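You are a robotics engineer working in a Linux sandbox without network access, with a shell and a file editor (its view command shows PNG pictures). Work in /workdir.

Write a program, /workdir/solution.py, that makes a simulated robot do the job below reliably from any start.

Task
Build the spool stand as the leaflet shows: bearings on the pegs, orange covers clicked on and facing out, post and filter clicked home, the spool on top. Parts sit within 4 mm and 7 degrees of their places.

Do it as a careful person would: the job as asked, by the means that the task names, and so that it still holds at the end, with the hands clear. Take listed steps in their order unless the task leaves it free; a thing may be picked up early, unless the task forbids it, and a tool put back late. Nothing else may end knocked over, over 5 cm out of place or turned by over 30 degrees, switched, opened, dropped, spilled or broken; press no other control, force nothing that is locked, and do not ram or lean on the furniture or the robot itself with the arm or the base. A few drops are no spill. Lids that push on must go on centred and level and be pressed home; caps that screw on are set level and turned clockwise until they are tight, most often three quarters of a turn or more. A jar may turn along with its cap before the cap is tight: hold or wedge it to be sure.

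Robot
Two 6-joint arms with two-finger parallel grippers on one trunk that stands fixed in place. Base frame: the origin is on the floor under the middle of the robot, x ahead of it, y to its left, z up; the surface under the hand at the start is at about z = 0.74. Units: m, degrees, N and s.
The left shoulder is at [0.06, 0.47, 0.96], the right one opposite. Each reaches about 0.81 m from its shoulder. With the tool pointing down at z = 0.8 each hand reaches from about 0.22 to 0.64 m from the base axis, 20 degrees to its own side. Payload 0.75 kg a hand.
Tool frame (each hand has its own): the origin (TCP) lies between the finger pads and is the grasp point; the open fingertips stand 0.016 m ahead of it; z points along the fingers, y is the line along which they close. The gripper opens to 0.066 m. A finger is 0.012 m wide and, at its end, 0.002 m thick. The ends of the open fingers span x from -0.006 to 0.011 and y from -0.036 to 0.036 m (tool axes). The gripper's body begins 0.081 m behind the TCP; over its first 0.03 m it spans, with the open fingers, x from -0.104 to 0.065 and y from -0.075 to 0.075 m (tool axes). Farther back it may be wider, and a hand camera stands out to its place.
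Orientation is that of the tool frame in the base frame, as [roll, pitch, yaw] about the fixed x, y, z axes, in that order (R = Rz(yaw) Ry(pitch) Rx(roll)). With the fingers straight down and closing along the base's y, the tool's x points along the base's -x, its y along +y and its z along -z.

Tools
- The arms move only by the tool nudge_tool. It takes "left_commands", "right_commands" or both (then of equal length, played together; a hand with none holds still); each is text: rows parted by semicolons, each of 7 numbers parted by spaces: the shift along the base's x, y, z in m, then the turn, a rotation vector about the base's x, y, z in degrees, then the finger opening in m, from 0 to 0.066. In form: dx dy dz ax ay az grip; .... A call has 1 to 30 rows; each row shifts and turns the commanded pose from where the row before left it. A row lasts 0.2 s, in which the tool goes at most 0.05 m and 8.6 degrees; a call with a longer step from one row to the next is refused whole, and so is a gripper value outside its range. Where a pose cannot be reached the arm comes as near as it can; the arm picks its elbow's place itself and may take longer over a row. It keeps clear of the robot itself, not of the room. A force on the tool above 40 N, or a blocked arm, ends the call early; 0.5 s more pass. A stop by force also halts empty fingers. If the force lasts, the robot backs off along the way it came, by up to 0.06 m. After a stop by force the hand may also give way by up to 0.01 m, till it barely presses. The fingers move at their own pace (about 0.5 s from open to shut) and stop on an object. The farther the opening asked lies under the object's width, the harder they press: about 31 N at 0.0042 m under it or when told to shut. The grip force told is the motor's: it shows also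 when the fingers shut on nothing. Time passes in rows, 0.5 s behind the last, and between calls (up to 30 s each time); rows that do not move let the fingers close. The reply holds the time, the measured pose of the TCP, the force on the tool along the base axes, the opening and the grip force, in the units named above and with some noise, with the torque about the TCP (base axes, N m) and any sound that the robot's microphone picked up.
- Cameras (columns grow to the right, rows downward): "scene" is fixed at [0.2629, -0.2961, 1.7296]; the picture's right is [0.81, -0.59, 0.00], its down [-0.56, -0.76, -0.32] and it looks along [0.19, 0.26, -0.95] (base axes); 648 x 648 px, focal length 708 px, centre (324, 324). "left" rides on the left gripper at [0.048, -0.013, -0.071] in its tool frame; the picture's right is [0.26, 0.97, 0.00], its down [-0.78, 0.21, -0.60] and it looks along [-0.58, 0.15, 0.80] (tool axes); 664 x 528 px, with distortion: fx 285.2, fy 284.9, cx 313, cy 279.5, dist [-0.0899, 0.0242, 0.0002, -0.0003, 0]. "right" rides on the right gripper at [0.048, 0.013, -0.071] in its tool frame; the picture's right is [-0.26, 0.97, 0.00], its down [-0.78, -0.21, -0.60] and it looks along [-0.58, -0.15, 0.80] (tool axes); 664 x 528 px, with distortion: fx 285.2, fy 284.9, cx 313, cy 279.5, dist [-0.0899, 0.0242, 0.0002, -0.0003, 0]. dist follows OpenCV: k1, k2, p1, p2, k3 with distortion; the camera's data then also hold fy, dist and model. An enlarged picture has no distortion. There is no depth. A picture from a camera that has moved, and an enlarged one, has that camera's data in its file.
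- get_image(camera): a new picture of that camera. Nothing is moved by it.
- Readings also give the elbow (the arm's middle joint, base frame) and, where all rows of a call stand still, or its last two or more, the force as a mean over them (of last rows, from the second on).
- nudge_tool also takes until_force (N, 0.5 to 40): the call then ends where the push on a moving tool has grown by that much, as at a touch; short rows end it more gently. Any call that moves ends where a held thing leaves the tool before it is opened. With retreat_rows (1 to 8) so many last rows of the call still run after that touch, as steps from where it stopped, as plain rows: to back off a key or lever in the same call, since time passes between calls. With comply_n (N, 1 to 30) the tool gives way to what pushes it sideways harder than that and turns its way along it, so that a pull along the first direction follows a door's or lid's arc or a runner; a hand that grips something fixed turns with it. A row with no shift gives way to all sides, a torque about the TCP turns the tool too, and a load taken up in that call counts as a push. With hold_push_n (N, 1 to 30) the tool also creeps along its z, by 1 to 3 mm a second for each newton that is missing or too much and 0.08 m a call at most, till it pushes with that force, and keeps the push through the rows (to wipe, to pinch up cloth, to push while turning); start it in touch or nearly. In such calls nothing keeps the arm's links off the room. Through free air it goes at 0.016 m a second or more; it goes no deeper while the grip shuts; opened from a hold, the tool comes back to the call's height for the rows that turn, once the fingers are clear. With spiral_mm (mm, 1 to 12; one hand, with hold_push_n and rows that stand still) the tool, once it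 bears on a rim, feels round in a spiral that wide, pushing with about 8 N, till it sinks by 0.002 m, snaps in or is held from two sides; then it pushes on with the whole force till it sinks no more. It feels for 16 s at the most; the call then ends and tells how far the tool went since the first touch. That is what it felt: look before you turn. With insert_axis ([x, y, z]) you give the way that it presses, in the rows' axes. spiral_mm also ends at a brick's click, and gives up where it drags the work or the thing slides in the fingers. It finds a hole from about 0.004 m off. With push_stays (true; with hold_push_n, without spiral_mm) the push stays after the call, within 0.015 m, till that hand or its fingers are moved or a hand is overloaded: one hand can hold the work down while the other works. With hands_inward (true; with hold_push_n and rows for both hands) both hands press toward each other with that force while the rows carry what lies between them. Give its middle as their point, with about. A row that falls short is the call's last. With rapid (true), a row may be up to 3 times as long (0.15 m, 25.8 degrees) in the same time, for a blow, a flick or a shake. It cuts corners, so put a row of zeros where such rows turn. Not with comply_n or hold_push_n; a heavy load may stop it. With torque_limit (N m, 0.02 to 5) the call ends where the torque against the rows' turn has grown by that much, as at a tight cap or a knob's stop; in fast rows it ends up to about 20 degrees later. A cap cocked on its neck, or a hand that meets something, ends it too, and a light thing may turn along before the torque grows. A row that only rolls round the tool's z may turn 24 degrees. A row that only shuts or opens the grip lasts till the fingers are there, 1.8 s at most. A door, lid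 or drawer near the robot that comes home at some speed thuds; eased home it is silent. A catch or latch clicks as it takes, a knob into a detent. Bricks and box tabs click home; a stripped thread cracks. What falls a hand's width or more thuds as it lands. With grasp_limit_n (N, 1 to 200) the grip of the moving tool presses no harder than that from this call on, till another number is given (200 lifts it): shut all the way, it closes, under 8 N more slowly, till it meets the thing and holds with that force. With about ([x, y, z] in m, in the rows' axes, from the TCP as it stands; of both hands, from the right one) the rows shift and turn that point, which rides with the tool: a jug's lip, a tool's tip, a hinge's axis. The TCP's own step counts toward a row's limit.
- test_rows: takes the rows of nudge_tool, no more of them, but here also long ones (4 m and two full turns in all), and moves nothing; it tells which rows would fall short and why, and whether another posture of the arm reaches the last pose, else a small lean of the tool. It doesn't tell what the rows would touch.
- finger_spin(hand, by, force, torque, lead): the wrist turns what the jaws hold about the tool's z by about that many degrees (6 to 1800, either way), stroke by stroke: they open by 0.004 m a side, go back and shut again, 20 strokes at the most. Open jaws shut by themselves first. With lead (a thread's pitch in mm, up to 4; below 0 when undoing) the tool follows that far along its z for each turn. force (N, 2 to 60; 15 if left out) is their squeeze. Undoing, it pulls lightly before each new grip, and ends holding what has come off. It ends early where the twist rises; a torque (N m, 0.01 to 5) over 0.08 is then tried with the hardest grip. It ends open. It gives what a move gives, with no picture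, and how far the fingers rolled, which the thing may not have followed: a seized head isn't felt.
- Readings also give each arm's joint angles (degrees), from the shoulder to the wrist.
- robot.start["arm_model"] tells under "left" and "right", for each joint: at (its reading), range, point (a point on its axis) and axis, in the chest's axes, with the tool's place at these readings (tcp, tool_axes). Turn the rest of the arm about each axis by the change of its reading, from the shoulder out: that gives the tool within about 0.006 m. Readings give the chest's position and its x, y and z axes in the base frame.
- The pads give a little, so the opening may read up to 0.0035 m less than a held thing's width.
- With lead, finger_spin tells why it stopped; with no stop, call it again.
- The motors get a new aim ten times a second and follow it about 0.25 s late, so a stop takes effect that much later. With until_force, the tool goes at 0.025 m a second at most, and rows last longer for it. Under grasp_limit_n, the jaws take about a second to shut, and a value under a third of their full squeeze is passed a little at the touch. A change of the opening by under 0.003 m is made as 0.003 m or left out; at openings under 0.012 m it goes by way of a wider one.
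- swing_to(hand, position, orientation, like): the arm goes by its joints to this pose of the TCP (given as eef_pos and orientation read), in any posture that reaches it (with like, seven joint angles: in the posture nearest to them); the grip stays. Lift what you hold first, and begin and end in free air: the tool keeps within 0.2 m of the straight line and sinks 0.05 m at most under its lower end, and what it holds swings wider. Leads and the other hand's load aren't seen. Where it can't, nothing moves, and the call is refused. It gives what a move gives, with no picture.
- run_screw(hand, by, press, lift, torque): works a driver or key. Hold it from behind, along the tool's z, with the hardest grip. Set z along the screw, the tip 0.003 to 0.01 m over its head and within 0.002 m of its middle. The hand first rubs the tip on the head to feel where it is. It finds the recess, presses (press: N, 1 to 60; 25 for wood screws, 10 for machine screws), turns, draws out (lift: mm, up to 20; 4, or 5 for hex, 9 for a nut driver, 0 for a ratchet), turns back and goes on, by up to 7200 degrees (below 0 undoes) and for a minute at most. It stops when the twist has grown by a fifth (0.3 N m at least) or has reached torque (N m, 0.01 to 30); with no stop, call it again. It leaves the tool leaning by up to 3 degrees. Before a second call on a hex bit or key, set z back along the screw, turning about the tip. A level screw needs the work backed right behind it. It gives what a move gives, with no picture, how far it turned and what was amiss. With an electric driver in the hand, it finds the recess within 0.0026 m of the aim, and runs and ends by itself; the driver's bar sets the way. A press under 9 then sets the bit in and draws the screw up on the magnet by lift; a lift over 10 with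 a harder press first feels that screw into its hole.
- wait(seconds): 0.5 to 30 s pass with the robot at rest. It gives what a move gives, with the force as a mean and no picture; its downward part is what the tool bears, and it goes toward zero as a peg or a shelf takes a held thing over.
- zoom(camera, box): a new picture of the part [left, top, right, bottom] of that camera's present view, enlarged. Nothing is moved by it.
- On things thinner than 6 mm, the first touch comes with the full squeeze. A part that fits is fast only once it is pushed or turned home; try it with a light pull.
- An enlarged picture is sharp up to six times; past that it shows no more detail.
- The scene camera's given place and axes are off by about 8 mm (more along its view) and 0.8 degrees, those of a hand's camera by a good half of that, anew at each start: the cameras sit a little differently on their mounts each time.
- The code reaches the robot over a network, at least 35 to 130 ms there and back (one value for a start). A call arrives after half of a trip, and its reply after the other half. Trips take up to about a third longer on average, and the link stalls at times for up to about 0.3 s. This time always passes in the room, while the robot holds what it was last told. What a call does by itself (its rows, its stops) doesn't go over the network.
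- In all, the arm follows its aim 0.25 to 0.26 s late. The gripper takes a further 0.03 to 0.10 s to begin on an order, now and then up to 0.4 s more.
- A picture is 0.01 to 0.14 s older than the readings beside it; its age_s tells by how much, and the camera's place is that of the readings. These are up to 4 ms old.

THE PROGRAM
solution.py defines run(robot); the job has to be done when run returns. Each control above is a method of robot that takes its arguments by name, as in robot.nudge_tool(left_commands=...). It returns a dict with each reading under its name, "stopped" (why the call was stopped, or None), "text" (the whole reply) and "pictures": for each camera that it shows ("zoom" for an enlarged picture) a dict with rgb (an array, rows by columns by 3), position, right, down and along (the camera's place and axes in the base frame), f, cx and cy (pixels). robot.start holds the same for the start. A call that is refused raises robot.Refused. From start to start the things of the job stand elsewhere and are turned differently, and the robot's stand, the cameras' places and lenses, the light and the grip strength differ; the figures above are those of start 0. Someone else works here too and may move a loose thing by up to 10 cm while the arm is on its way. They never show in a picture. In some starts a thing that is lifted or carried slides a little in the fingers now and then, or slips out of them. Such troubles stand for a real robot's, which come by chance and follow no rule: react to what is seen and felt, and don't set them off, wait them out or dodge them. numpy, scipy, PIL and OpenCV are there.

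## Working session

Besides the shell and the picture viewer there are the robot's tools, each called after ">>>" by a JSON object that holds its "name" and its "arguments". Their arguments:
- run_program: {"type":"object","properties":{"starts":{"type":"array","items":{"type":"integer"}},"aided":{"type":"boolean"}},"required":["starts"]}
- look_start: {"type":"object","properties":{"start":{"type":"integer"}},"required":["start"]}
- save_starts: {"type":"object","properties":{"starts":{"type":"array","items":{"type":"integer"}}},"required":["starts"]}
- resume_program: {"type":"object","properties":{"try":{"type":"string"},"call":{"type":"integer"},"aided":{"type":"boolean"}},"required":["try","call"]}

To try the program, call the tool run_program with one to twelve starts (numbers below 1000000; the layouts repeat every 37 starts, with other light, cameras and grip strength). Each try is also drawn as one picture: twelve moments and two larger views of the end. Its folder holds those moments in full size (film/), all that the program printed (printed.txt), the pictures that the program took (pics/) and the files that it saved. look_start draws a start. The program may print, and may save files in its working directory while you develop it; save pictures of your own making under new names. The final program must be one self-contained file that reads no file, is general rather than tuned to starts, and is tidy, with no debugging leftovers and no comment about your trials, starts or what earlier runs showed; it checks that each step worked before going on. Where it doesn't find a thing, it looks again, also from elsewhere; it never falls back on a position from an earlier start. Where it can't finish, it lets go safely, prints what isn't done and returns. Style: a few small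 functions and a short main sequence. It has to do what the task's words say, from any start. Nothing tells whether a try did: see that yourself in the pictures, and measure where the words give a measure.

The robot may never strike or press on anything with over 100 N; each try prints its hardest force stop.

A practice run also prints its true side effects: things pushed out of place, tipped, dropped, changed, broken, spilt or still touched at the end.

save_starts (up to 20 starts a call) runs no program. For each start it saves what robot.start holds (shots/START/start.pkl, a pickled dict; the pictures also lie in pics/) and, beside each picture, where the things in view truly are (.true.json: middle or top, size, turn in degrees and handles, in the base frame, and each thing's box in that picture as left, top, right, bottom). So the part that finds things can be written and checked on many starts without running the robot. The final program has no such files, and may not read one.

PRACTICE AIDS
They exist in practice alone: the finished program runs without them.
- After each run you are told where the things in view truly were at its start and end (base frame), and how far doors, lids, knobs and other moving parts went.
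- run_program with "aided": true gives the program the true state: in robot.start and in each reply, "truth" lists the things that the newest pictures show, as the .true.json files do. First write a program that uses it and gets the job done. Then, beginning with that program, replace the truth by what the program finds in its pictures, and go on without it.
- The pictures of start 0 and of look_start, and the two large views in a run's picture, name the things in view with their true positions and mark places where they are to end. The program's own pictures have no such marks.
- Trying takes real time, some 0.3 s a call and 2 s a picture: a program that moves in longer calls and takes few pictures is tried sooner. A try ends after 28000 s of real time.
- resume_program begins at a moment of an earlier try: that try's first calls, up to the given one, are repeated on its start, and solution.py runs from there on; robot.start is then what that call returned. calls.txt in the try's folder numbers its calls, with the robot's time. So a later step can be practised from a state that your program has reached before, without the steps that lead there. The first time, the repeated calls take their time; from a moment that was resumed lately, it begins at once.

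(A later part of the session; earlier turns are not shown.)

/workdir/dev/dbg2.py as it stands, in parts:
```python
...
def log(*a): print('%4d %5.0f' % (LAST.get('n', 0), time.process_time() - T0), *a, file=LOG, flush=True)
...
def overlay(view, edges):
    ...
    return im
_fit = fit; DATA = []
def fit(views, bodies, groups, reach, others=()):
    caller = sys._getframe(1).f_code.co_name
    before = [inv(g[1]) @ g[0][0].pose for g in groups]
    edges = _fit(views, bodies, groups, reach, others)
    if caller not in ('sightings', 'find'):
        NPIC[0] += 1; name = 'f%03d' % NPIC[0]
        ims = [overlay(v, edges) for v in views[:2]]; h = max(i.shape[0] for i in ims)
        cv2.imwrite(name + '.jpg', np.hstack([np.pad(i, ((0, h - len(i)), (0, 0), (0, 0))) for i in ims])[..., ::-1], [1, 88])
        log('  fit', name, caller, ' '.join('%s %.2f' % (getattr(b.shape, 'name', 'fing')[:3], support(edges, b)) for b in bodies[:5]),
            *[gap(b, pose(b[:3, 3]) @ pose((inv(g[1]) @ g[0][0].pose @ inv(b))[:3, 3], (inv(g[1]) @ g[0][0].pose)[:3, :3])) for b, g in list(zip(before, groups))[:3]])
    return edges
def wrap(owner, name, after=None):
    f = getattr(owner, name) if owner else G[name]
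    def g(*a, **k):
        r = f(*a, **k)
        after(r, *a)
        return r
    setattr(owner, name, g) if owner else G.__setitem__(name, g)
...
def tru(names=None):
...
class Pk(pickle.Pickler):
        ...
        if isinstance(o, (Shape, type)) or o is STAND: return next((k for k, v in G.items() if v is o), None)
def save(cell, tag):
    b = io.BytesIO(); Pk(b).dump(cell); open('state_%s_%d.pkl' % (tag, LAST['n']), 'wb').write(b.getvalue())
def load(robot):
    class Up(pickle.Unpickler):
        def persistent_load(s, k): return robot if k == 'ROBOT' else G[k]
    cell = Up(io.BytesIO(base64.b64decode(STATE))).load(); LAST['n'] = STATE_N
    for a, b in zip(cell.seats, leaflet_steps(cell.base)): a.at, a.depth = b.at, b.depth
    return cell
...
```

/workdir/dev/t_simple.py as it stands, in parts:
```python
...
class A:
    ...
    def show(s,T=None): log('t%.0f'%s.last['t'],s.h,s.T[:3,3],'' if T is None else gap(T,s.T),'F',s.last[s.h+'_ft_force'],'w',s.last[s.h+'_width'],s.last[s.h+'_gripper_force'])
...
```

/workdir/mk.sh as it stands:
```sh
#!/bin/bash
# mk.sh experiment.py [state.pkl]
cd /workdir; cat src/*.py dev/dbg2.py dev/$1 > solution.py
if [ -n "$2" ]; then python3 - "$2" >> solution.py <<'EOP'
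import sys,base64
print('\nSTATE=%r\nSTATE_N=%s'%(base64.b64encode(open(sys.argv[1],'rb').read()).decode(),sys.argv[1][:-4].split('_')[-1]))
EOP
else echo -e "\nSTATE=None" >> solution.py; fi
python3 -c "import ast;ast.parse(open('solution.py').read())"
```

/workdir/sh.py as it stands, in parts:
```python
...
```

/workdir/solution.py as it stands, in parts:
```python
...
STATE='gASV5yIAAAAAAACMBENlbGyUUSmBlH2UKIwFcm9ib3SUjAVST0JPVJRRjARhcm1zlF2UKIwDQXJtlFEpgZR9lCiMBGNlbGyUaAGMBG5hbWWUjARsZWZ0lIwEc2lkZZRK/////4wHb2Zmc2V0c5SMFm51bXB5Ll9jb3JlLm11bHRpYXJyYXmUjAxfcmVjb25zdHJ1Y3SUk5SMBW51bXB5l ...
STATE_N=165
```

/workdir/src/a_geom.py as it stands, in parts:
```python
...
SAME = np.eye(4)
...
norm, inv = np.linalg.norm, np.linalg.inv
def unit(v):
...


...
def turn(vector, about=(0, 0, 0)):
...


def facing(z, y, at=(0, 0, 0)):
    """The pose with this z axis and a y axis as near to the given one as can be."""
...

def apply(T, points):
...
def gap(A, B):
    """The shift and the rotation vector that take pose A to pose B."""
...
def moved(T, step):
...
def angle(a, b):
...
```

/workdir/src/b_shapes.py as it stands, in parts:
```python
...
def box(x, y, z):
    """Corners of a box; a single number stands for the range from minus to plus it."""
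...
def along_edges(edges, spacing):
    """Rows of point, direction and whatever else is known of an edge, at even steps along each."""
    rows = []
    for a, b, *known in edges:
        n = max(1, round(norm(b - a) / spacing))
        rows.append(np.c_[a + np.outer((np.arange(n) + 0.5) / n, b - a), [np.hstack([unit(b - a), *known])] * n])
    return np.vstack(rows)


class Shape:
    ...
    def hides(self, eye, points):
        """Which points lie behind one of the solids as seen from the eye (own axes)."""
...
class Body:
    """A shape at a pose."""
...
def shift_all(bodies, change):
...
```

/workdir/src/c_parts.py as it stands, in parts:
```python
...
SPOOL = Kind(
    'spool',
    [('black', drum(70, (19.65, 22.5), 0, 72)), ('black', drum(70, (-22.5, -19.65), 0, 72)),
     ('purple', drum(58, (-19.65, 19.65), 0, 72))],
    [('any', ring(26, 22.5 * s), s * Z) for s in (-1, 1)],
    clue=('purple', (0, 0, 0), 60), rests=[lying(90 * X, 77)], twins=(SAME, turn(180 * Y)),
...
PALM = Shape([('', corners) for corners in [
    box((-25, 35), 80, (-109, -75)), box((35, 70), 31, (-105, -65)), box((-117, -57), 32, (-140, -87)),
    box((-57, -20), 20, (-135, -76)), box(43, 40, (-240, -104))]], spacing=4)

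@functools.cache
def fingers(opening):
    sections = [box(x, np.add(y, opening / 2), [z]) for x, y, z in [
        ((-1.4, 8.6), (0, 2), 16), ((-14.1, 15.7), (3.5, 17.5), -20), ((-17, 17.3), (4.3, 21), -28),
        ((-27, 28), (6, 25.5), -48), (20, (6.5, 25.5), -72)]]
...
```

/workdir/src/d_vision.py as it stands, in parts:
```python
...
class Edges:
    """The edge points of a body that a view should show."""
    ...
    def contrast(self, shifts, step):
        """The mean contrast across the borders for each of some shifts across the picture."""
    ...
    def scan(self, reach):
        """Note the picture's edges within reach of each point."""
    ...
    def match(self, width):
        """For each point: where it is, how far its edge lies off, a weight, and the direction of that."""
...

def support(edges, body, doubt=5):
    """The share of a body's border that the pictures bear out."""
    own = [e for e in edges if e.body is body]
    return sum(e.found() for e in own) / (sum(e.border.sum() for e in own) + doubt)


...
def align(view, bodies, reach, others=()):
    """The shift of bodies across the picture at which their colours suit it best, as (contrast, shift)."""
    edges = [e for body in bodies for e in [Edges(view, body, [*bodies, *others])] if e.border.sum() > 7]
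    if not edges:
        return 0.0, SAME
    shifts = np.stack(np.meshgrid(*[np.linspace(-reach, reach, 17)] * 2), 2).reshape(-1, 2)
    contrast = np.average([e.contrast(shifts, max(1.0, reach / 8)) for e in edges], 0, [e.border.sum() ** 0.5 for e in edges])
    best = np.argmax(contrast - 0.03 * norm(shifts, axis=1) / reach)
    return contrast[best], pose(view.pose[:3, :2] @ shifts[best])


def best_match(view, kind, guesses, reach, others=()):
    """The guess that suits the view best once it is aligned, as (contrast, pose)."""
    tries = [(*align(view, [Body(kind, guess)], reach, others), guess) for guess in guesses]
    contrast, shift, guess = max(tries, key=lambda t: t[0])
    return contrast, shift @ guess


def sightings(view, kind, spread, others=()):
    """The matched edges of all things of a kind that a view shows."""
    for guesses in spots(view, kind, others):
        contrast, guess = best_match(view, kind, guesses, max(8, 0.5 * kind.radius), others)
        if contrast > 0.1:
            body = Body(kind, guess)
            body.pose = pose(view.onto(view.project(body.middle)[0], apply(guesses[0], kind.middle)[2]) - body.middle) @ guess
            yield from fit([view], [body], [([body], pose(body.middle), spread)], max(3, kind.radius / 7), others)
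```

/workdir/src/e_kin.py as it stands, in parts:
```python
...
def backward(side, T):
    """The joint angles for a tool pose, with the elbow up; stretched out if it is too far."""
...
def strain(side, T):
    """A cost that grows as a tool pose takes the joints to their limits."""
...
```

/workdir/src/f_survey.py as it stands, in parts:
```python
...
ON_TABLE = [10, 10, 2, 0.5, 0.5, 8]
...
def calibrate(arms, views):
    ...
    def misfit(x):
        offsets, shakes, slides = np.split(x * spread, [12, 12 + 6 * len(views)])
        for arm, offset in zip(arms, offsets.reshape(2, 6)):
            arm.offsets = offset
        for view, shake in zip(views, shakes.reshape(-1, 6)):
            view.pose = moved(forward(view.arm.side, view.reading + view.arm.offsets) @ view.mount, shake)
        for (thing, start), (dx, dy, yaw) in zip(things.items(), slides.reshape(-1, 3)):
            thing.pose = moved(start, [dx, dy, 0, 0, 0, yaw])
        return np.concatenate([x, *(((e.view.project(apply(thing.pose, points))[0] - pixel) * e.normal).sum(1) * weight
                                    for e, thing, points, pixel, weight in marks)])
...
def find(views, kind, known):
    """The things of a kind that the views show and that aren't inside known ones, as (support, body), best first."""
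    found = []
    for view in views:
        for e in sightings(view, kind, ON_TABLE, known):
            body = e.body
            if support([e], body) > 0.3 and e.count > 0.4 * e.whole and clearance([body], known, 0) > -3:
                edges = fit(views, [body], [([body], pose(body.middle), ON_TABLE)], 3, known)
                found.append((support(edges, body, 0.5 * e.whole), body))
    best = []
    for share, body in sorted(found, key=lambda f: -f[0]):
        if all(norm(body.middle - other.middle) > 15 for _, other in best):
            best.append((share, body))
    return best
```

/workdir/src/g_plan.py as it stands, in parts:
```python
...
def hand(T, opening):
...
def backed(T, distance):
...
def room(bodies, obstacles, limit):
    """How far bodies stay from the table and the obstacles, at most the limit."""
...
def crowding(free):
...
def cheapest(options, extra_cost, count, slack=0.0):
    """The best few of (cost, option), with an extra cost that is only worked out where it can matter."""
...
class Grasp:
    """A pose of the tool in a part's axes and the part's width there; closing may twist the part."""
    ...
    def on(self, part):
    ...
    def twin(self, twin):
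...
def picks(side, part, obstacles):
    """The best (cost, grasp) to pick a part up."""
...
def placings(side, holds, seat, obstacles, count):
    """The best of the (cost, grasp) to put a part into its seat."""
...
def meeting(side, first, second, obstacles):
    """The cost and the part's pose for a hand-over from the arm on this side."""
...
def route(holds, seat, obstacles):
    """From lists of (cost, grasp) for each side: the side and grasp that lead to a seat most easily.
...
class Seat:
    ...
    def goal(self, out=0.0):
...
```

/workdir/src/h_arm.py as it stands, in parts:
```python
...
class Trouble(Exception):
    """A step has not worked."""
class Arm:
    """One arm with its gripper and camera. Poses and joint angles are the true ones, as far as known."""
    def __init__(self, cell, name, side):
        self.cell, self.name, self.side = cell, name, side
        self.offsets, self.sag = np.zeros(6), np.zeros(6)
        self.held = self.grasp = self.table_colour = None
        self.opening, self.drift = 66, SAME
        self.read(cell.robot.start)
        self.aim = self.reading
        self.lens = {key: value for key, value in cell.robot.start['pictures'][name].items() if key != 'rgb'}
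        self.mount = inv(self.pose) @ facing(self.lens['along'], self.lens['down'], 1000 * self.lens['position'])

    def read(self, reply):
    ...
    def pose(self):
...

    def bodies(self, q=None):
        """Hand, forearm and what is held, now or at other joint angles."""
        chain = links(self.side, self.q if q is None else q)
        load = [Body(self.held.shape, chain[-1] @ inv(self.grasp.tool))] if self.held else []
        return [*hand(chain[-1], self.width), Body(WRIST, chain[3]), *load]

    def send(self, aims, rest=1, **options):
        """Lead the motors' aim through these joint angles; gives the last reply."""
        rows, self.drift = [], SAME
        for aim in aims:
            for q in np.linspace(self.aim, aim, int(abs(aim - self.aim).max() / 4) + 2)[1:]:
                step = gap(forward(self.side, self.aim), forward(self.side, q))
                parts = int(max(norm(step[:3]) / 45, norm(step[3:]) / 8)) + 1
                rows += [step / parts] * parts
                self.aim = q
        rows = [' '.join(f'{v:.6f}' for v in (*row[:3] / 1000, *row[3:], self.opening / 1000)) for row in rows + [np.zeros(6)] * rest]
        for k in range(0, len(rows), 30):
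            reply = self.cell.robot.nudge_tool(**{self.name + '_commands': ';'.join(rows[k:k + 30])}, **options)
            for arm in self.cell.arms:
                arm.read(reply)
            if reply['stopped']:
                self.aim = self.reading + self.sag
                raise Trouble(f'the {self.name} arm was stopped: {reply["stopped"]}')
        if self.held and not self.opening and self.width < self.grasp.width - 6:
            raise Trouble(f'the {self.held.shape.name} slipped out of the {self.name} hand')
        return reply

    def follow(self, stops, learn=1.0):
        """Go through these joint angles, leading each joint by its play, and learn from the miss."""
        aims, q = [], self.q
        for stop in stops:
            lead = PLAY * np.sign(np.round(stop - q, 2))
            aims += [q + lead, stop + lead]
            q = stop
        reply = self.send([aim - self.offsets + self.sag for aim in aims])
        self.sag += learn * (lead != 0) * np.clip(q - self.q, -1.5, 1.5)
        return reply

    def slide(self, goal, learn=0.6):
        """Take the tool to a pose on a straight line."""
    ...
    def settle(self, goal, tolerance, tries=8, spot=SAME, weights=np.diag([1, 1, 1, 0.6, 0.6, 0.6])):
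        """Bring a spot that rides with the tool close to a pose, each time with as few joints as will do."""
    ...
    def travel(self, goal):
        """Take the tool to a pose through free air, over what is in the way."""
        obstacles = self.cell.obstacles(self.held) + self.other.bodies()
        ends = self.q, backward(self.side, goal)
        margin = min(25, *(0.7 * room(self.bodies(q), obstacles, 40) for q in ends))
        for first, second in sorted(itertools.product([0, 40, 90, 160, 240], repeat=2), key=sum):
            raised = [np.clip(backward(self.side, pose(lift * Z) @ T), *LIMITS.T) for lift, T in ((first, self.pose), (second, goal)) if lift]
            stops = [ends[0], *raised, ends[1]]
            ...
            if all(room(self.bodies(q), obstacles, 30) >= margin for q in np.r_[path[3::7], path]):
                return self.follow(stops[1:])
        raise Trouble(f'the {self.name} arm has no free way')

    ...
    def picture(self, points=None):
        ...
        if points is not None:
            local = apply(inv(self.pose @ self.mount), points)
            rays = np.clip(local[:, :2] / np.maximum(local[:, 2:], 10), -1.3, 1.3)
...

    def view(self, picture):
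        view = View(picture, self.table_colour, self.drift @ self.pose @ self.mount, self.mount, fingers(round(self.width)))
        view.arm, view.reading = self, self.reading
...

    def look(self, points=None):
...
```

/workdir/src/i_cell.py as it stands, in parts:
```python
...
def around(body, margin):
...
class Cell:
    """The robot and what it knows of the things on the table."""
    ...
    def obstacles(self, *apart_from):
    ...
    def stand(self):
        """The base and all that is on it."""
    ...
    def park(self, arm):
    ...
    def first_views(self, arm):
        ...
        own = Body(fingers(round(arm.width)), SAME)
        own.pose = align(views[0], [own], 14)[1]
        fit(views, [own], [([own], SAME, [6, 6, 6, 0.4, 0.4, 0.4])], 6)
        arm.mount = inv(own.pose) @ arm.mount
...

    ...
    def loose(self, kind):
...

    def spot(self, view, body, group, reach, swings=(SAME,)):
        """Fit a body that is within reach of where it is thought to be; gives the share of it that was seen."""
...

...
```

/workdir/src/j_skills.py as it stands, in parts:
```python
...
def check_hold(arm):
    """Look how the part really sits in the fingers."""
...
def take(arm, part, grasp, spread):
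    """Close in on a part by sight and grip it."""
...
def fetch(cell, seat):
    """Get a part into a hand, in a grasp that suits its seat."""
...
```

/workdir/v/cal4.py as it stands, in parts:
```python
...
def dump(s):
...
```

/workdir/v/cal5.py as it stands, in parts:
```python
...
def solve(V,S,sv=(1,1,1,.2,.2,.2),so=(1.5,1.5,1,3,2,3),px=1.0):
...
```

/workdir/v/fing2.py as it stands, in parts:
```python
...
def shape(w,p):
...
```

View /workdir/v/a.png

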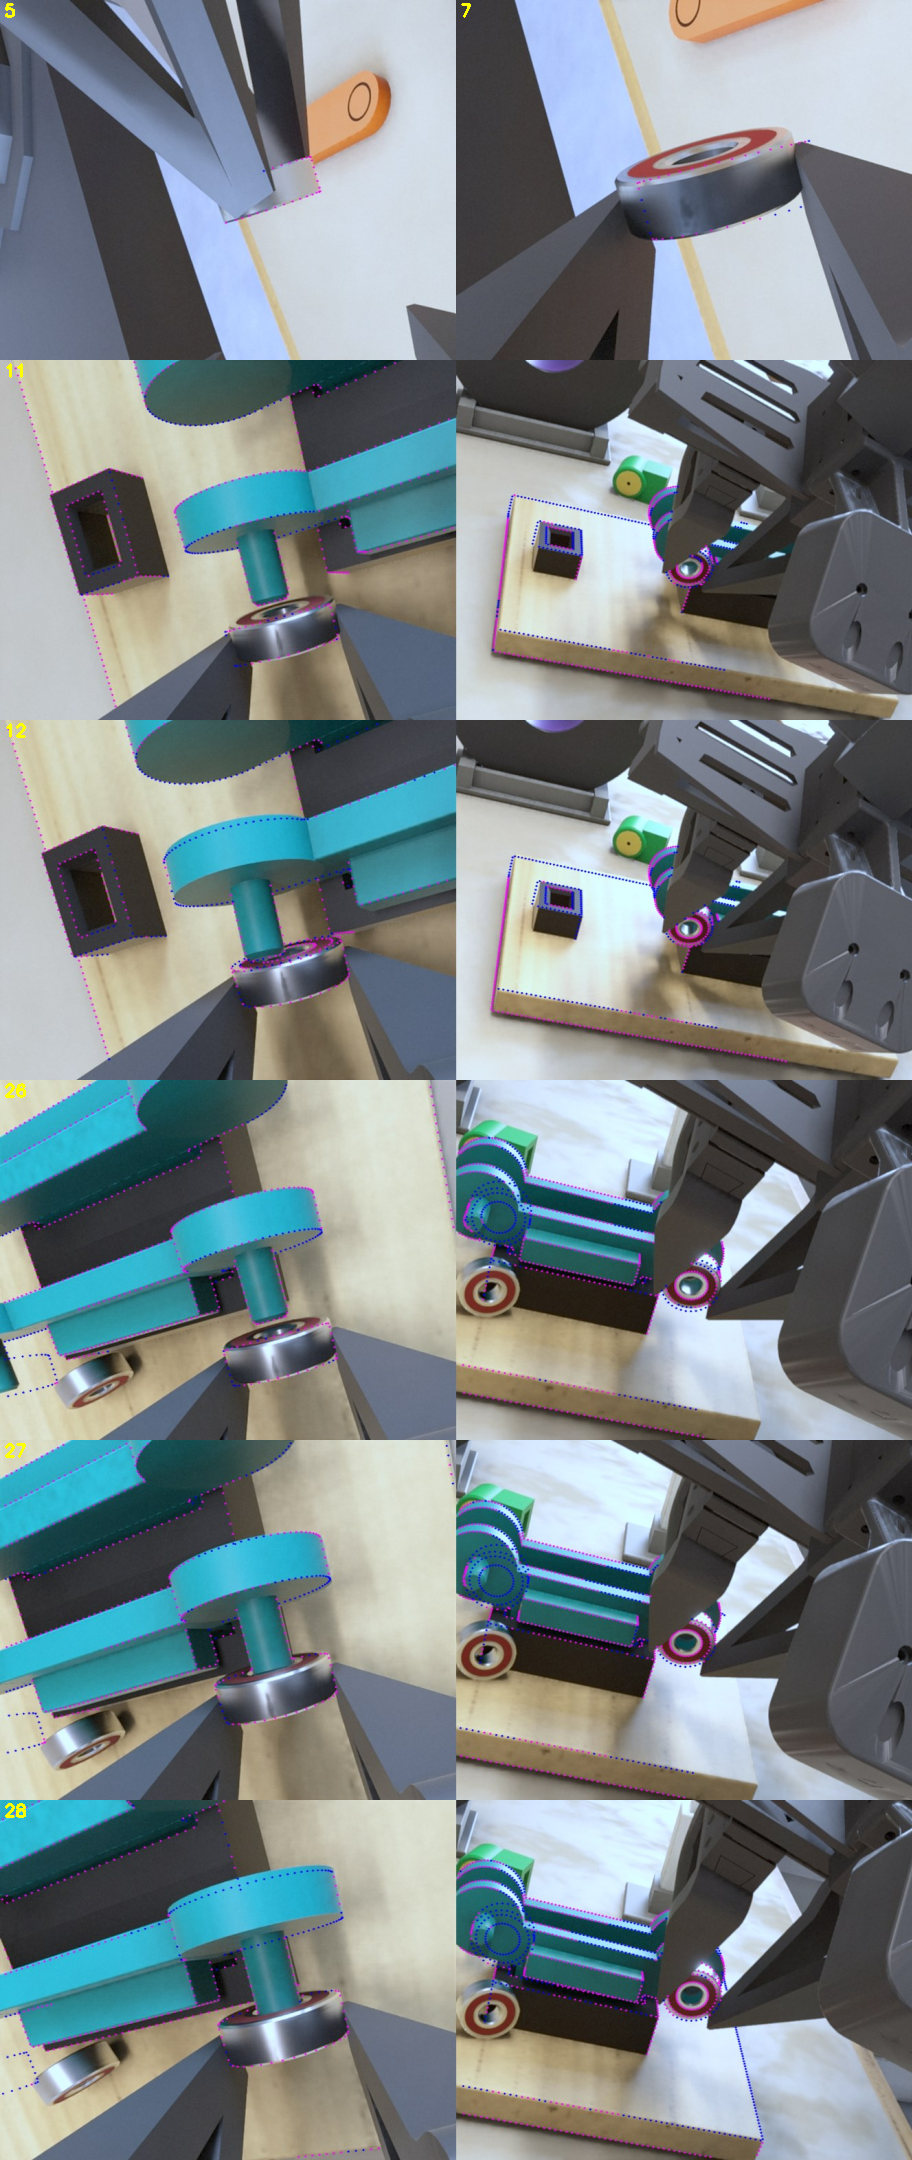

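```bash
cd /workdir; cat >> dev/dbg2.py <<'E'
def snap(cell, points, names=None):
    ims = [overlay(a.look(points), []) for a in cell.arms]; tru(names); h = max(i.shape[0] for i in ims)
    NPIC[0] += 1; log('  snap f%03d' % NPIC[0])
    cv2.imwrite('f%03d.jpg' % NPIC[0], np.hstack([np.pad(i, ((0, h - len(i)), (0, 0), (0, 0))) for i in ims])[..., ::-1], [1, 88])
E
cat > dev/e3.py <<'E'
def hand_over(giver, grasp):
    cell, taker, part = giver.cell, giver.other, giver.held
    _, place = meeting(giver.side, giver.grasp, grasp, cell.obstacles(part))
    giver.travel(place @ giver.grasp.tool)
    check_hold(giver)
    before = giver.grasp
    giver.held = None
    s = lambda: snap(cell, around(part, 14), ['ball'])
    g = taker.grip
    def grip(o): s(); g(o)
    taker.grip = grip
    take(taker, part, grasp, [5, 5, 5, 1.5, 1.5, 1.5]); del taker.grip
    s()
    taker.held, taker.grasp = part, Grasp(grasp.tool, grasp.width)
    giver.grip(before.opening)
    log(giver.pose[:3,3], taker.pose[:3,3])
    s()
    giver.slide(backed(giver.pose, 10)); s()
    giver.slide(backed(giver.pose, 40)); s()
    raise Trouble('end')
def experiment(robot):
    cell = load(robot)
    fetch(cell, cell.seats[2])
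E
./mk.sh e3.py runs/013_start11/state_done1_165.pkl
```

```text
(no output)
```

>>> {"name": "resume_program", "arguments": {"try": "013_start11", "call": 165, "aided": true}}

```text
start 11: the program ran to its end; ended at 335 s after 38 calls; force stops 0; side effects: ss bearing3 is still touched; picture: runs/015_start11/film.png
truly, at the start (base frame, m): stand base middle [0.383, -0.115, 0.756], turned 89.0 degrees; roller frame middle [0.536, 0.338, 0.75], turned 112.0 degrees; ball bearing middle [0.49, 0.225, 0.755], turned -90.0 degrees; ball bearing middle [0.49, 0.173, 0.755], turned -90.0 degrees; roller frame middle [0.552, 0.086, 0.75], turned 94.0 degrees; ball bearing middle [0.49, 0.121, 0.755], turned -90.0 degrees; ball bearing middle [0.49, 0.069, 0.755], turned -90.0 degrees; small spool middle [0.47, -0.326, 0.817], turned -1.0 degrees; frame cover middle [0.392, 0.089, 0.744], turned 51.0 degrees; frame cover middle [0.302, 0.197, 0.744], turned 150.0 degrees; guide post middle [0.301, -0.276, 0.78], turned -96.0 degrees; dust filter middle [0.399, -0.254, 0.751], turned -16.0 degrees; post holder middle [0.301, -0.276, 0.749], turned -96.0 degrees; bearing rack middle [0.49, 0.147, 0.748], turned -90.0 degrees; spool chock middle [0.47, -0.326, 0.75], turned -91.0 degrees
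truly, at the end (base frame, m): stand base middle [0.383, -0.115, 0.756], turned 89.0 degrees; roller frame middle [0.361, -0.134, 0.779], turned -1.0 degrees; ball bearing middle [0.49, 0.226, 0.755], turned -90.0 degrees; ball bearing middle [0.49, 0.174, 0.755], turned -90.0 degrees; roller frame middle [0.361, -0.095, 0.779], turned 179.0 degrees; ball bearing middle [0.489, 0.122, 0.755], turned -90.0 degrees; ball bearing middle [0.392, 0.034, 0.886], turned -44.0 degrees; small spool middle [0.47, -0.326, 0.817], turned -1.0 degrees; frame cover middle [0.392, 0.089, 0.744], turned 51.0 degrees; frame cover middle [0.302, 0.197, 0.744], turned 150.0 degrees; guide post middle [0.301, -0.276, 0.78], turned -96.0 degrees; dust filter middle [0.399, -0.254, 0.751], turned -16.0 degrees; bearing rack middle [0.489, 0.148, 0.748], turned -90.0 degrees; post holder middle [0.301, -0.276, 0.749], turned -96.0 degrees; spool chock middle [0.47, -0.326, 0.75], turned -91.0 degrees; leaflet middle [0.759, -0.11, 0.873], turned -108.0 degrees
^^^
  File "solution.py", line 1225, in experiment
    fetch(cell, cell.seats[2])
    ~~~~~^^^^^^^^^^^^^^^^^^^^^
  File "solution.py", line 1056, in fetch
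    hand_over(arm, then)
    ~~~~~~~~~^^^^^^^^^^^
  File "solution.py", line 1222, in hand_over
    raise Trouble('end')
<run_path>.Trouble: end
```

```bash
cd /workdir; grep -v "joints allow" runs/015_start11/log.txt | grep -v "T frame cover\|T ball bearing .490\|T roller frame .3.. -13" | cut -c1-170 | sed -n 14,50p;  python3 sh.py 015 360 7 8 9 10
```

```text
 178    11   hold left at [ 0.   1.5 14.7] z [ 0.   0.3 -1. ] y [-1. -0. -0.] w 22 tw 0
 178    18 route bearing 5.9 -1 at [ 0.   1.5 14.7] z [ 0.   0.3 -1. ] y [-1. -0. -0.] w 22 tw 0 => at [ 13.1   3.5 -11.4] z [-0.9 -0.2  0.3] y [-0.3  1.  -0. ] w 22 tw 0
 179    18  travel left [404.5  43.9 890.6] miss [ 0.8 -0.5  1.8  0.   0.1  0.1] q [33. 38. 86. 70. 63. -0.]
 180    18   fit f004 spot bea 0.95 [ 0.  -0.  -0.1  0.2  0.2  0. ]
 180    18   hold left at [ 0.1  1.6 14.7] z [ 0.   0.3 -1. ] y [-1. -0. -0.] w 22 tw 0
 181    18  travel right [410.8 -24.8 916.9] miss [ -6.8   0.1 -15.7  -3.7   1.4   0.2] q [ 36.  39.  80.  64.  64. 125.]
 182    19   fit f005 spot bea 0.85 [ 0.3 -0.6 -0.6  0.3 -0.1 -0.2]
 183    19  slide right [403.7  -1.3 901.7] miss [-1.5 -3.  -4.3 -1.5  0.6 -0.4] F [-1.5 -1.8  2.4]
 186    19  settle right True miss [-0.6 -0.4 -0.7 -0.1  0.1 -0.4] F [-2.7 -1.9  0.3]
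 187    19   fit f006 spot bea 0.81 [-0.2  1.7 -1.5 -0.7  0.1  0.5]
 188    19  slide right [396.9  17.5 889.2] miss [-1.6  0.2  0.9 -0.2  0.3  0.1] F [-10.8  -9.3   2.5]
 189    19  settle right True miss [-0.6 -0.1  0.1 -0.3  0.  -0.1] F [-1.2 -0.2 -0.6]
 191    19    T ball bearing [489. 122. 755.] -90.0 0 [0.752, 0.759]
 191    19    T ball bearing [391.  33. 887.] -43.0 67 [0.873, 0.902]
 191    19   snap f007
 192    19  grip right 0 20.7 F [9.5 7.3 0. ]
 194    19    T ball bearing [489. 122. 755.] -90.0 0 [0.752, 0.759]
 194    19    T ball bearing [392.  34. 887.] -44.0 67 [0.872, 0.901]
 194    19   snap f008
 195    19  grip left 34 33.8 F [10.3 -8.9 -6.4]
 195    19 [405.4  44.4 892.3] [397.2  17.9 888.5]
 197    19    T ball bearing [489. 122. 755.] -90.0 0 [0.752, 0.759]
 197    19    T ball bearing [392.  34. 886.] -44.0 67 [0.872, 0.901]
 197    19   snap f009
 198    19  slide left [408.3  52.5 897.4] miss [ 0.1  0.1 -0.1  0.2 -0.   0. ] F [12.1 -8.2 -6.3]
 200    19    T ball bearing [489. 122. 755.] -90.0 0 [0.752, 0.759]
 200    19    T ball bearing [392.  34. 886.] -44.0 67 [0.872, 0.901]
 200    19   snap f010
 201    19  slide left [419.9  85.  917.8] miss [ 1.1  1.6  0.6 -0.1 -0.2  0.1] F [12.6 -7.6 -5.8]
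 203    19    T ball bearing [489. 122. 755.] -90.0 0 [0.752, 0.759]
 203    19    T ball bearing [392.  34. 886.] -44.0 67 [0.872, 0.901]
 203    19   snap f011
 203    19 Traceback (most recent call last):
  File "solution.py", line 1197, in run
    try: experiment(robot)
         ~~~~~~~~~~^^^^^^^
  File "solution.py", line 1225, in experiment
```

View /workdir/v/a.png

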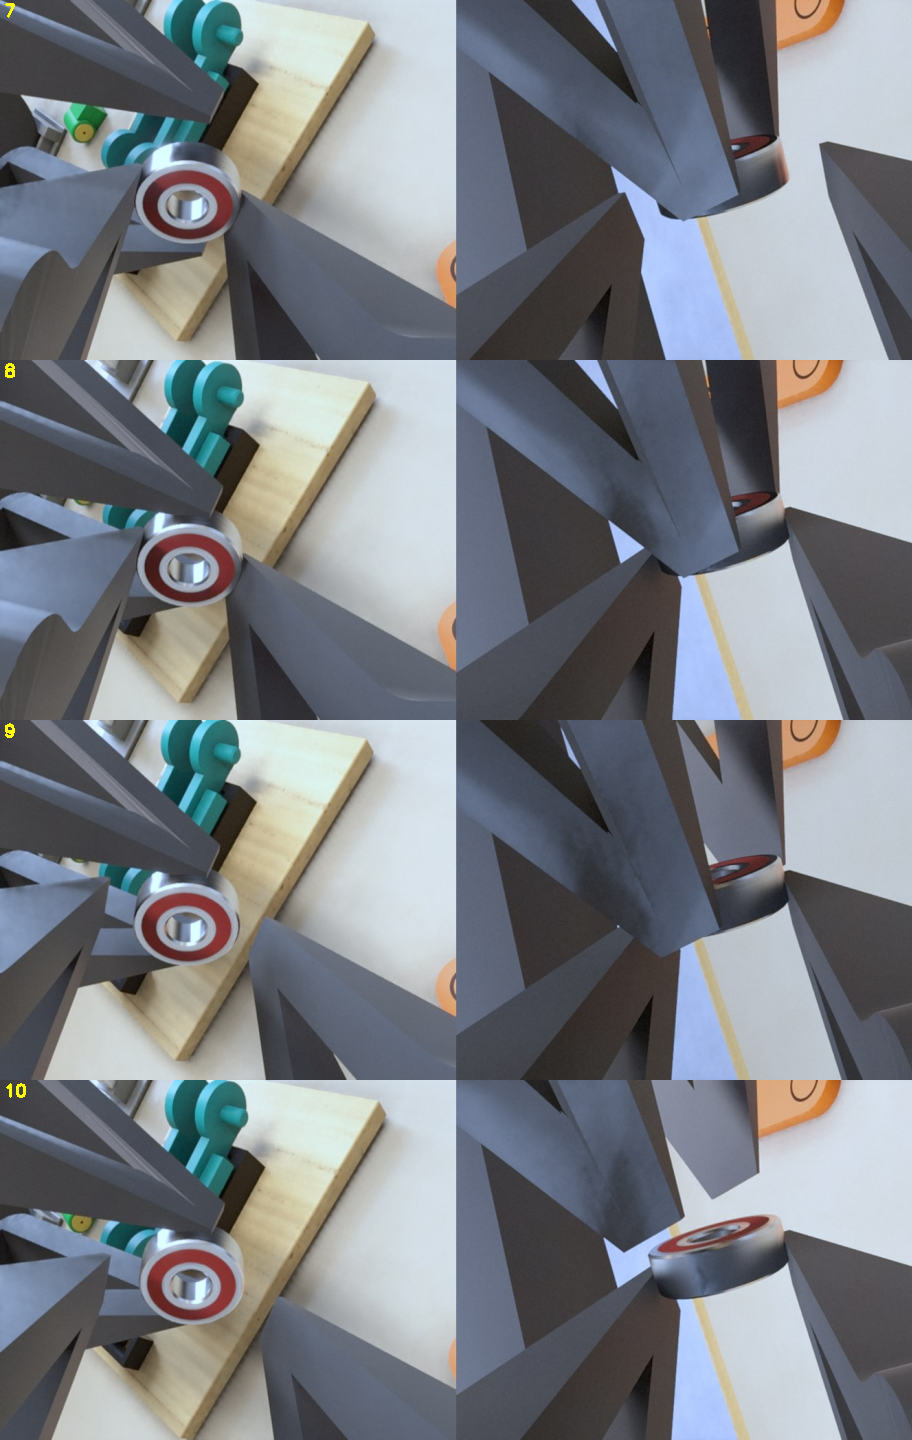

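```bash
cd /workdir; ls runs/014_start11/pics | head -8; cat runs/014_start11/pics/$(ls runs/014_start11/pics | grep json | head -1) | head -c 600; cp -r src old/src_a
python3 - <<'E'
import re
p='src/d_vision.py'; s=open(p).read()
a=s.index('def fit('); b=s.index('def support(')
s=s[:a]+'''class Group:
    """Bodies and views that move as one; the spread is how far they may be off along and about the pivot's axes."""

    def __init__(self, members, pivot, spread):
        self.members, self.pivot, self.total = members, pivot, np.zeros(6)
        self.prior = (np.asarray(spread, float) + 1e-4) ** -2

    def move(self, step):
        self.total = self.total + step
        shift_all(self.members, self.pivot @ moved(SAME, step) @ inv(self.pivot))

    def shift(self, way):
        self.move(np.r_[way @ self.pivot[:3, :3], 0, 0, 0])

    def slopes(self, edges, points, directions):
        """How each kind of move takes edge points along their directions, as their view sees it."""
        axes, sign = self.pivot[:3, :3], (edges.body in self.members) - (edges.view in self.members)
        return sign * np.c_[directions @ axes, np.radians(np.cross(points - self.pivot[:3, 3], directions)) @ axes]


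def fit(views, bodies, groups, reach, others=()):
    """Move the groups till the bodies' edges lie on the pictures' edges; gives the matched edges."""
    prior = np.concatenate([group.prior for group in groups])
    while True:
        edges = [Edges(view, body, [*bodies, *others]) for view in views for body in bodies
                 if any((body in group.members) != (view in group.members) for group in groups)]
        edges = [e.scan(reach) for e in edges if e.count]
        for width in reach * np.array([0.6, 0.6, 0.45, 0.45, 0.3, 0.3, 0.2, 0.2]):
            H, g = np.diag(prior), -prior * np.concatenate([group.total for group in groups])
            for e in edges:
                world, off, weight, direction = e.match(width)
                J = np.hstack([group.slopes(e, world, direction) for group in groups])
                weight = weight / (0.15 + 1.0 / e.scale + 0.3 * width) ** 2
                H += J.T @ (J * weight[:, None])
                g += J.T @ (weight * off)
            for group, step in zip(groups, np.linalg.solve(H, g).reshape(-1, 6)):
                group.move(step)
        if reach < 1.3:
            return edges
        reach /= 2


def best_fit(view, body, group, starts, reach, others=()):
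    """Fit a body from several starting steps, and keep the fit that the view bears out best."""
    first, total, results = body.pose, group.total, []
    for start in starts:
        body.pose, group.total = first, total
        group.move(start)
        group.shift(align(view, [body], reach, others)[1])
        edges = fit([view], [body], [group], 2, others)
        score = sum((e.match(0.3)[2] - 0.35).sum() for e in edges) - 0.3 * group.prior @ group.total ** 2
        results.append((score, body.pose, group.total))
    _, body.pose, group.total = max(results, key=lambda r: r[0])


'''+s[b:]
s=s.replace("        return 0.0, SAME\n","        return 0.0, np.zeros(3)\n").replace("return contrast[best], pose(view.pose[:3, :2] @ shifts[best])","return contrast[best], view.pose[:3, :2] @ shifts[best]").replace("return contrast, shift @ guess","return contrast, pose(shift) @ guess")
s=s.replace("[([body], pose(body.middle), spread)]","[Group([body], pose(body.middle), spread)]")
open(p,'w').write(s.rstrip()+'\n')
p='src/f_survey.py'; s=open(p).read()
s=s.replace("[([body], pose(body.middle), ON_TABLE)]","[Group([body], pose(body.middle), ON_TABLE)]").replace("        arm.offsets = offset\n","        arm.offsets = arm.usual_offsets = offset\n")
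open(p,'w').write(s)
p='src/h_arm.py'; s=open(p).read()
s=s.replace("self.offsets, self.sag = np.zeros(6), np.zeros(6)","self.offsets = self.usual_offsets = self.sag = np.zeros(6)")
s=s.replace("self.opening, self.drift = 66, SAME","self.opening, self.doubt = 66, 1.0")
s=s.replace("rows, self.drift = [], SAME","rows = []").replace("self.sag += learn","self.sag = self.sag + learn")
s=s.replace("self.drift @ self.pose @ self.mount","self.pose @ self.mount")
s=s.replace('''        obstacles = self.cell.obstacles(self.held) + self.other.bodies()
        ends =''','''        obstacles = self.cell.obstacles(self.held) + self.other.bodies()
        ends =''')
s=s.replace("                return self.follow(stops[1:])\n","                self.offsets, self.doubt = self.usual_offsets, 1.0\n                return self.follow(stops[1:])\n")
s=s.replace('''    def bodies(self, q=None):''','''    def correct(self, seen):
        """Take over the tool's pose as it was seen; that holds till the arm travels on."""
        self.offsets, self.doubt = backward(self.side, seen) - self.reading, 0.25
        if self.held:
            self.grasp = Grasp(inv(self.held.pose) @ self.pose, self.grasp.width)

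    def bodies(self, q=None):''')
open(p,'w').write(s)
p='src/i_cell.py'; s=open(p).read()
s=s.replace("own.pose = align(views[0], [own], 14)[1]","own.pose = pose(align(views[0], [own], 14)[1])").replace("[([own], SAME, [6, 6, 6, 0.4, 0.4, 0.4])]","[Group([own], SAME, [6, 6, 6, 0.4, 0.4, 0.4])]")
s=s[:s.index("    def spot(self")].rstrip()+'''

    def observe(self, eyes, groups, points, reach):
        """Look at some points with one or both hands, and correct the groups, the hands and what they hold."""
        views = [arm.look(points) for arm in eyes]
        tips = [Body(view.fingers, arm.pose) for arm, view in zip(eyes, views)]
        loads = [arm.held for arm in eyes if arm.held]
        bodies = [*dict.fromkeys(body for group in groups for body in group.members), *loads, *tips]
        others = self.obstacles(*bodies) + [Body(PALM, arm.pose) for arm in self.arms]
        for arm, view, tip in zip(eyes, views, tips):
            own = [body for body in (view, tip, arm.held) if body]
            groups = [*groups, Group(own, arm.pose, arm.doubt * np.array([5, 5, 5, 2, 2, 2]))]
            groups[-1].shift(-align(view, [body for body in bodies if body not in own], reach, bodies + others)[1])
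            if arm.held:
                groups.append(Group([arm.held], tip.pose @ PADS, [2, 0.7, 2, 1.5, 6, 1.5]))
                best_fit(view, arm.held, groups[-1], [[0, 0, 0, 0, swing, 0] for swing in (0, -8, 8, -16, 16)], 4, others)
        edges = fit(views, bodies, groups, min(reach, 5), others)
        for arm, tip in zip(eyes, tips):
            arm.correct(tip.pose)
        return edges
'''
open(p,'w').write(s)
p='src/c_parts.py'; s=open(p).read()
s=s.replace("\n\n@functools.cache\ndef fingers","PADS = pose([3.6, 0, 12])\n\n\n@functools.cache\ndef fingers")
open(p,'w').write(s)
E
cat > src/j_skills.py <<'E'


# ------------------------------------------------------------------ skills

def check_hold(arm):
    """Look how the part really sits in the fingers."""
    return support(arm.cell.observe([arm], [], around(arm.held, 8), 2), arm.held)


def take(arm, part, grasp, look):
    """Close in on a part by sight and grip it."""
    arm.opening = grasp.opening
    arm.travel(backed(grasp.on(part), 50))
    for distance, reach in ((22, 14), (0, 4), (0, 2)):
        if support(look(reach), part) < 0.25:
            raise Trouble(f'the {part.shape.name} is not where it was')
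        if norm(gap(arm.pose, backed(grasp.on(part), distance))[:3]) > 4:
            arm.slide(backed(grasp.on(part), distance))
        arm.settle(backed(grasp.on(part), distance), 1.2, 3)
    arm.grip(0)
    if abs(arm.width + 1 - grasp.width) > 3:
        raise Trouble(f'the grip on the {part.shape.name} missed')


def pick(arm, part, grasp):
    cell = arm.cell
    cell.park(arm.other)
    take(arm, part, grasp, lambda reach: cell.observe(
        [arm], [Group([part], pose(part.middle), [6, 6, 0.5, 0.5, 0.5, 6])], around(part, reach + 3), reach))
    arm.held, arm.grasp = part, Grasp(grasp.tool, grasp.width)
    arm.slide(pose(20 * Z) @ arm.pose)
    arm.slide(pose(35 * Z) @ arm.pose)
    check_hold(arm)


def hand_over(giver, grasp):
    cell, taker, part = giver.cell, giver.other, giver.held
    _, place = meeting(giver.side, giver.grasp, grasp, cell.obstacles(part))
    giver.travel(place @ giver.grasp.tool)
    take(taker, part, grasp, lambda reach: cell.observe(
        [taker, giver], [], np.r_[around(part, reach + 12), apply(taker.pose, box(25, 35, 20))], reach))
    taker.held, taker.grasp, giver.held = part, Grasp(grasp.tool, grasp.width), None
    giver.grip(giver.grasp.opening)
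    giver.slide(backed(giver.pose, 50))
    giver.opening = 66
    cell.park(giver)
    check_hold(taker)


def fetch(cell, seat):
    """Get a part into a hand, in a grasp that suits its seat."""
    options = [(*route({side: picks(side, part, cell.obstacles(part)) for side in (1, -1)}, seat, cell.obstacles(part)), part)
               for part in cell.loose(seat.kind)[:1]]
    cost, (side, grasp, then), part = min(options, key=lambda o: o[0])
    arm = cell.arm(side)
    pick(arm, part, grasp)
    for _ in range(5):
        cost, (side, grasp, then) = route({arm.side: [(0, arm.grasp)]}, seat, cell.obstacles(part))
        if then is None:
            return arm
        hand_over(arm, then)
        arm = arm.other
    raise Trouble('no grasp')


def watch(arm, seat):
    """Take the free hand's camera to where it sees a seat well, and from another side than the working hand's."""
    cell, worker = arm.cell, arm.other
    ready = Body(seat.kind, seat.goal(seat.depth + 2))
    tool = ready.pose @ worker.grasp.tool
    working = [body for T in (tool, backed(tool, 60), seat.goal() @ worker.grasp.tool) for body in hand(T, worker.width)]
    points = apply(ready.pose, ready.shape.skin[::1 + len(ready.shape.skin) // 60])
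    middle, others = seat.goal(seat.depth / 2)[:3, 3], cell.obstacles(worker.held, seat.on.part)
    own_ray = unit(middle - (tool @ worker.mount)[:3, 3])
    options = []
    for heading, slope, distance in itertools.product(range(0, 360, 15), (15, 27, 40), (210, 280, 360, 450)):
        ray = (turn(heading * Z) @ turn(slope * Y))[:3, 0]
        T = facing(ray, -Z, middle - distance * ray) @ turn(15 * arm.side * Z) @ inv(arm.mount)
        options.append((strain(arm.side, T) + 3 * (ray @ own_ray) ** 2 + distance / 200, T))

    def extra_cost(T):
        eye, hidden = (T @ arm.mount)[:3, 3], np.zeros(len(points), bool)
        for other in others + working[:2]:
            hidden |= other.shape.hides(apply(inv(other.pose), eye), apply(inv(other.pose), points))
        return 4 * hidden.mean() + crowding(room(hand(T, 66), others + working, 50) - 35)
    arm.opening = 66
    arm.travel(cheapest(options, extra_cost, 1)[0][1])


def loose_stand(cell, spread=4):
    """The ways in which the stand and the parts on it may have moved."""
    groups = [Group(cell.stand(), cell.base.part.pose, [spread, spread, 0, 0, 0, spread / 2])]
    for seat in cell.seats:
        if seat.part:
            groups.append(Group([seat.part, *(s.part for s in cell.seats if s.on is seat and s.part)], seat.part.pose, [0.7, 0.7, 0.7, 2, 0.7, 1]))
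    return groups


def gauge(arm, seat, reach):
    """Look with both hands at how a part stands to its seat."""
    points = np.r_[around(arm.held, reach + 4), around(Body(seat.kind, seat.goal()), reach + 12)]
    return arm.cell.observe([arm, arm.other], loose_stand(arm.cell), points, reach)


def offer(arm, seat):
    """Bring the held part close in front of its seat."""
    cell, part = arm.cell, arm.held
    twins = [(0, arm.grasp.twin(twin)) for twin in part.shape.twins]
    arm.grasp = placings(arm.side, twins, seat, cell.obstacles(part), 1)[0][1]
    part.pose = arm.pose @ inv(arm.grasp.tool)
    arm.travel(pose(45 * Z) @ seat.goal(seat.depth + 8) @ arm.grasp.tool)
    cell.observe([arm], loose_stand(cell, 8), None, 20)
    watch(arm.other, seat)
    arm.slide(seat.goal(seat.depth + 6) @ arm.grasp.tool)
    cell.observe([arm.other], loose_stand(cell, 0.5), around(cell.base.part, 10), 16)


def aim_at(arm, seat, out, tolerance, tries):
    part = arm.held
    lever = max(0.4, np.radians(part.shape.radius))
    way = seat.on.part.pose[:3, 2]
    weights = np.diag([1, 1, 1, lever, lever, lever])
    weights[:3, :3] -= 0.5 * np.outer(way, way)
    return arm.settle(seat.goal(out), tolerance, tries, inv(arm.grasp.tool), weights)


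def miss(seat, part):
    """How a part stands off its seat, in the axes of what the seat is on."""
    back = inv(seat.on.part.pose)
    return gap(seat.at, back @ part.pose)
E
python3 - <<'E'
p='/workdir/dev/dbg2.py'; s=open(p).read()
a=s.index('_fit = fit;'); b=s.index('def wrap(')
s=s[:a]+'''def show(edges, groups, what):
    NPIC[0] += 1; name = 'f%03d' % NPIC[0]; views = list(dict.fromkeys(e.view for e in edges))[:2]
    if views:
        ims = [overlay(v, edges) for v in views]; h = max(i.shape[0] for i in ims)
        cv2.imwrite(name + '.jpg', np.hstack([np.pad(i, ((0, h - len(i)), (0, 0), (0, 0))) for i in ims])[..., ::-1], [1, 88])
    log('  fit', name, what, ' '.join('%s %.2f' % (getattr(b.shape, 'name', 'fing')[:3], support(edges, b)) for b in dict.fromkeys(e.body for e in edges)),
        *['%s%s' % ('+'.join(getattr(m, 'arm', None) and m.arm.name[0].upper() or getattr(m.shape, 'name', 'f')[:3] for m in g.members[:1]), str(g.total).replace('  ', ' ')) for g in groups if abs(g.total).max() > .8])
_fit = fit
def fit(views, bodies, groups, reach, others=()):
    edges = _fit(views, bodies, groups, reach, others); caller = sys._getframe(1).f_code.co_name
    if caller in ('observe', 'first_views'): show(edges, groups, '')
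    return edges
_observe = Cell.observe
def observe(cell, *a):
    if not LAST.get('replay'): dump((cell, a), 'obs_%03d_%d.pkl' % (NPIC[0] + 1, LAST['n']))
    return _observe(cell, *a)
Cell.observe = observe
MOVES = open('moves.txt', 'w'); _send = Arm.send
def send(s, aims, *a, **k):
    before = s.reading; r = _send(s, aims, *a, **k)
    print(s.side, int(bool(s.held) and s.held.shape is SPOOL), *np.r_[before, s.aim, s.reading, s.force].round(3), file=MOVES, flush=True); return r
Arm.send = send
'''+s[b:]
s=s.replace('''def save(cell, tag):
    b = io.BytesIO(); Pk(b).dump(cell); open('state_%s_%d.pkl' % (tag, LAST['n']), 'wb').write(b.getvalue())
def load(robot):
    class Up(pickle.Unpickler):
        def persistent_load(s, k): return robot if k == 'ROBOT' else G[k]
    cell = Up(io.BytesIO(base64.b64decode(STATE))).load(); LAST['n'] = STATE_N
''','''def dump(what, name):
    b = io.BytesIO(); Pk(b).dump(what); open(name, 'wb').write(b.getvalue())
def save(cell, tag): dump(cell, 'state_%s_%d.pkl' % (tag, LAST['n']))
def undump(robot, data):
    class Up(pickle.Unpickler):
        def persistent_load(s, k): return robot if k == 'ROBOT' else G[k]
    return Up(io.BytesIO(data)).load()
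def load(robot):
    cell = undump(robot, base64.b64decode(STATE)); LAST['n'] = STATE_N
    if isinstance(cell, tuple): cell = cell[0]
    for a in cell.arms:
        if not hasattr(a, 'doubt'): a.doubt, a.usual_offsets = 1., a.offsets
''')
open(p,'w').write(s)
E
cat > dev/e2.py <<'E'
def experiment(robot):
    cell = load(robot)
    for i, seat in list(enumerate(cell.seats))[2:4]:
        if seat.part: continue
        arm = next((a for a in cell.arms if a.held), None) or fetch(cell, seat); part = arm.held; save(cell, 'held%d' % i)
        offer(arm, seat)
        def g(reach): gauge(arm, seat, reach); log('MISS', miss(seat, part), 'tilt %.0f %.0f' % (angle(part.pose[:3, 2], Z), angle(seat.on.part.pose[:3, 2], Z))); tru(['frame', 'base', 'bearing'][:3 if reach < 3.5 else 0])
        g(4); arm.slide(seat.goal(seat.depth + 3) @ arm.grasp.tool); aim_at(arm, seat, seat.depth + 3, 1, 4)
        g(2); aim_at(arm, seat, seat.depth + 1, .6, 12); g(2)
        for out in (seat.depth - 3, 4, 0, -2):
            arm.slide(seat.goal(out) @ arm.grasp.tool, 0)
            g(3)
        arm.slide(arm.pose, 0); arm.held = None; seat.part = part
        arm.grip(arm.grasp.width + 6); arm.slide(backed(arm.pose, 50)); arm.opening = 66
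        arm.look(); tru(['frame', 'base', 'bearing']); save(cell, 'done%d' % i)
E
./mk.sh e2.py runs/013_start11/state_done1_165.pkl
```

```text
196_zoom.json
196_zoom.png
201_zoom.json
201_zoom.png
204_zoom.json
204_zoom.png
211_zoom.json
211_zoom.png
{"position": [0.3088, -0.1158, 0.906], "right": [0.1603, 0.9866, -0.0288], "down": [0.7542, -0.1036, 0.6485], "along": [0.6367, -0.1256, -0.7608], "f": 261.3, "cx": 311.7, "cy": 276.5, "age_s": 0.032}
```

>>> {"name": "resume_program", "arguments": {"try": "013_start11", "call": 165, "aided": true}}

```text
start 11: the program ran to its end; ended at 504 s after 123 calls; force stops 0; side effects: none; picture: runs/016_start11/film.png
truly, at the start (base frame, m): stand base middle [0.383, -0.115, 0.756], turned 89.0 degrees; roller frame middle [0.536, 0.338, 0.75], turned 112.0 degrees; ball bearing middle [0.49, 0.225, 0.755], turned -90.0 degrees; ball bearing middle [0.49, 0.173, 0.755], turned -90.0 degrees; roller frame middle [0.552, 0.086, 0.75], turned 94.0 degrees; ball bearing middle [0.49, 0.121, 0.755], turned -90.0 degrees; ball bearing middle [0.49, 0.069, 0.755], turned -90.0 degrees; small spool middle [0.47, -0.326, 0.817], turned -1.0 degrees; frame cover middle [0.392, 0.089, 0.744], turned 51.0 degrees; frame cover middle [0.302, 0.197, 0.744], turned 150.0 degrees; guide post middle [0.301, -0.276, 0.78], turned -96.0 degrees; dust filter middle [0.399, -0.254, 0.751], turned -16.0 degrees; post holder middle [0.301, -0.276, 0.749], turned -96.0 degrees; bearing rack middle [0.49, 0.147, 0.748], turned -90.0 degrees; spool chock middle [0.47, -0.326, 0.75], turned -91.0 degrees
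truly, at the end (base frame, m): stand base middle [0.385, -0.13, 0.756], turned 84.0 degrees; roller frame middle [0.361, -0.147, 0.779], turned -6.0 degrees; ball bearing middle [0.38, -0.014, 0.743], turned 37.0 degrees; ball bearing middle [0.49, 0.173, 0.755], turned -90.0 degrees; roller frame middle [0.365, -0.107, 0.779], turned 174.0 degrees; ball bearing middle [0.49, 0.121, 0.755], turned -90.0 degrees; ball bearing middle [0.385, -0.087, 0.758], turned 82.0 degrees; small spool middle [0.47, -0.326, 0.817], turned -1.0 degrees; frame cover middle [0.392, 0.089, 0.744], turned 51.0 degrees; frame cover middle [0.302, 0.197, 0.744], turned 150.0 degrees; guide post middle [0.301, -0.276, 0.78], turned -96.0 degrees; dust filter middle [0.399, -0.254, 0.751], turned -16.0 degrees; bearing rack middle [0.49, 0.147, 0.748], turned -90.0 degrees; post holder middle [0.301, -0.276, 0.749], turned -96.0 degrees; leaflet middle [0.759, -0.11, 0.873], turned -108.0 degrees; spool chock middle [0.47, -0.326, 0.75], turned -91.0 degrees
ooking_down(arm.side, 290, 400, 1040))
    ~~~~~~~~~~^^^^^^^^^^^^^^^^^^^^^^^^^^^^^^^^^^^^^^^^
  File "solution.py", line 1203, in g
    r = f(*a, **k)
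  File "solution.py", line 901, in travel
    raise Trouble(f'the {self.name} arm has no free way')
<run_path>.Trouble: the left arm has no free way
```

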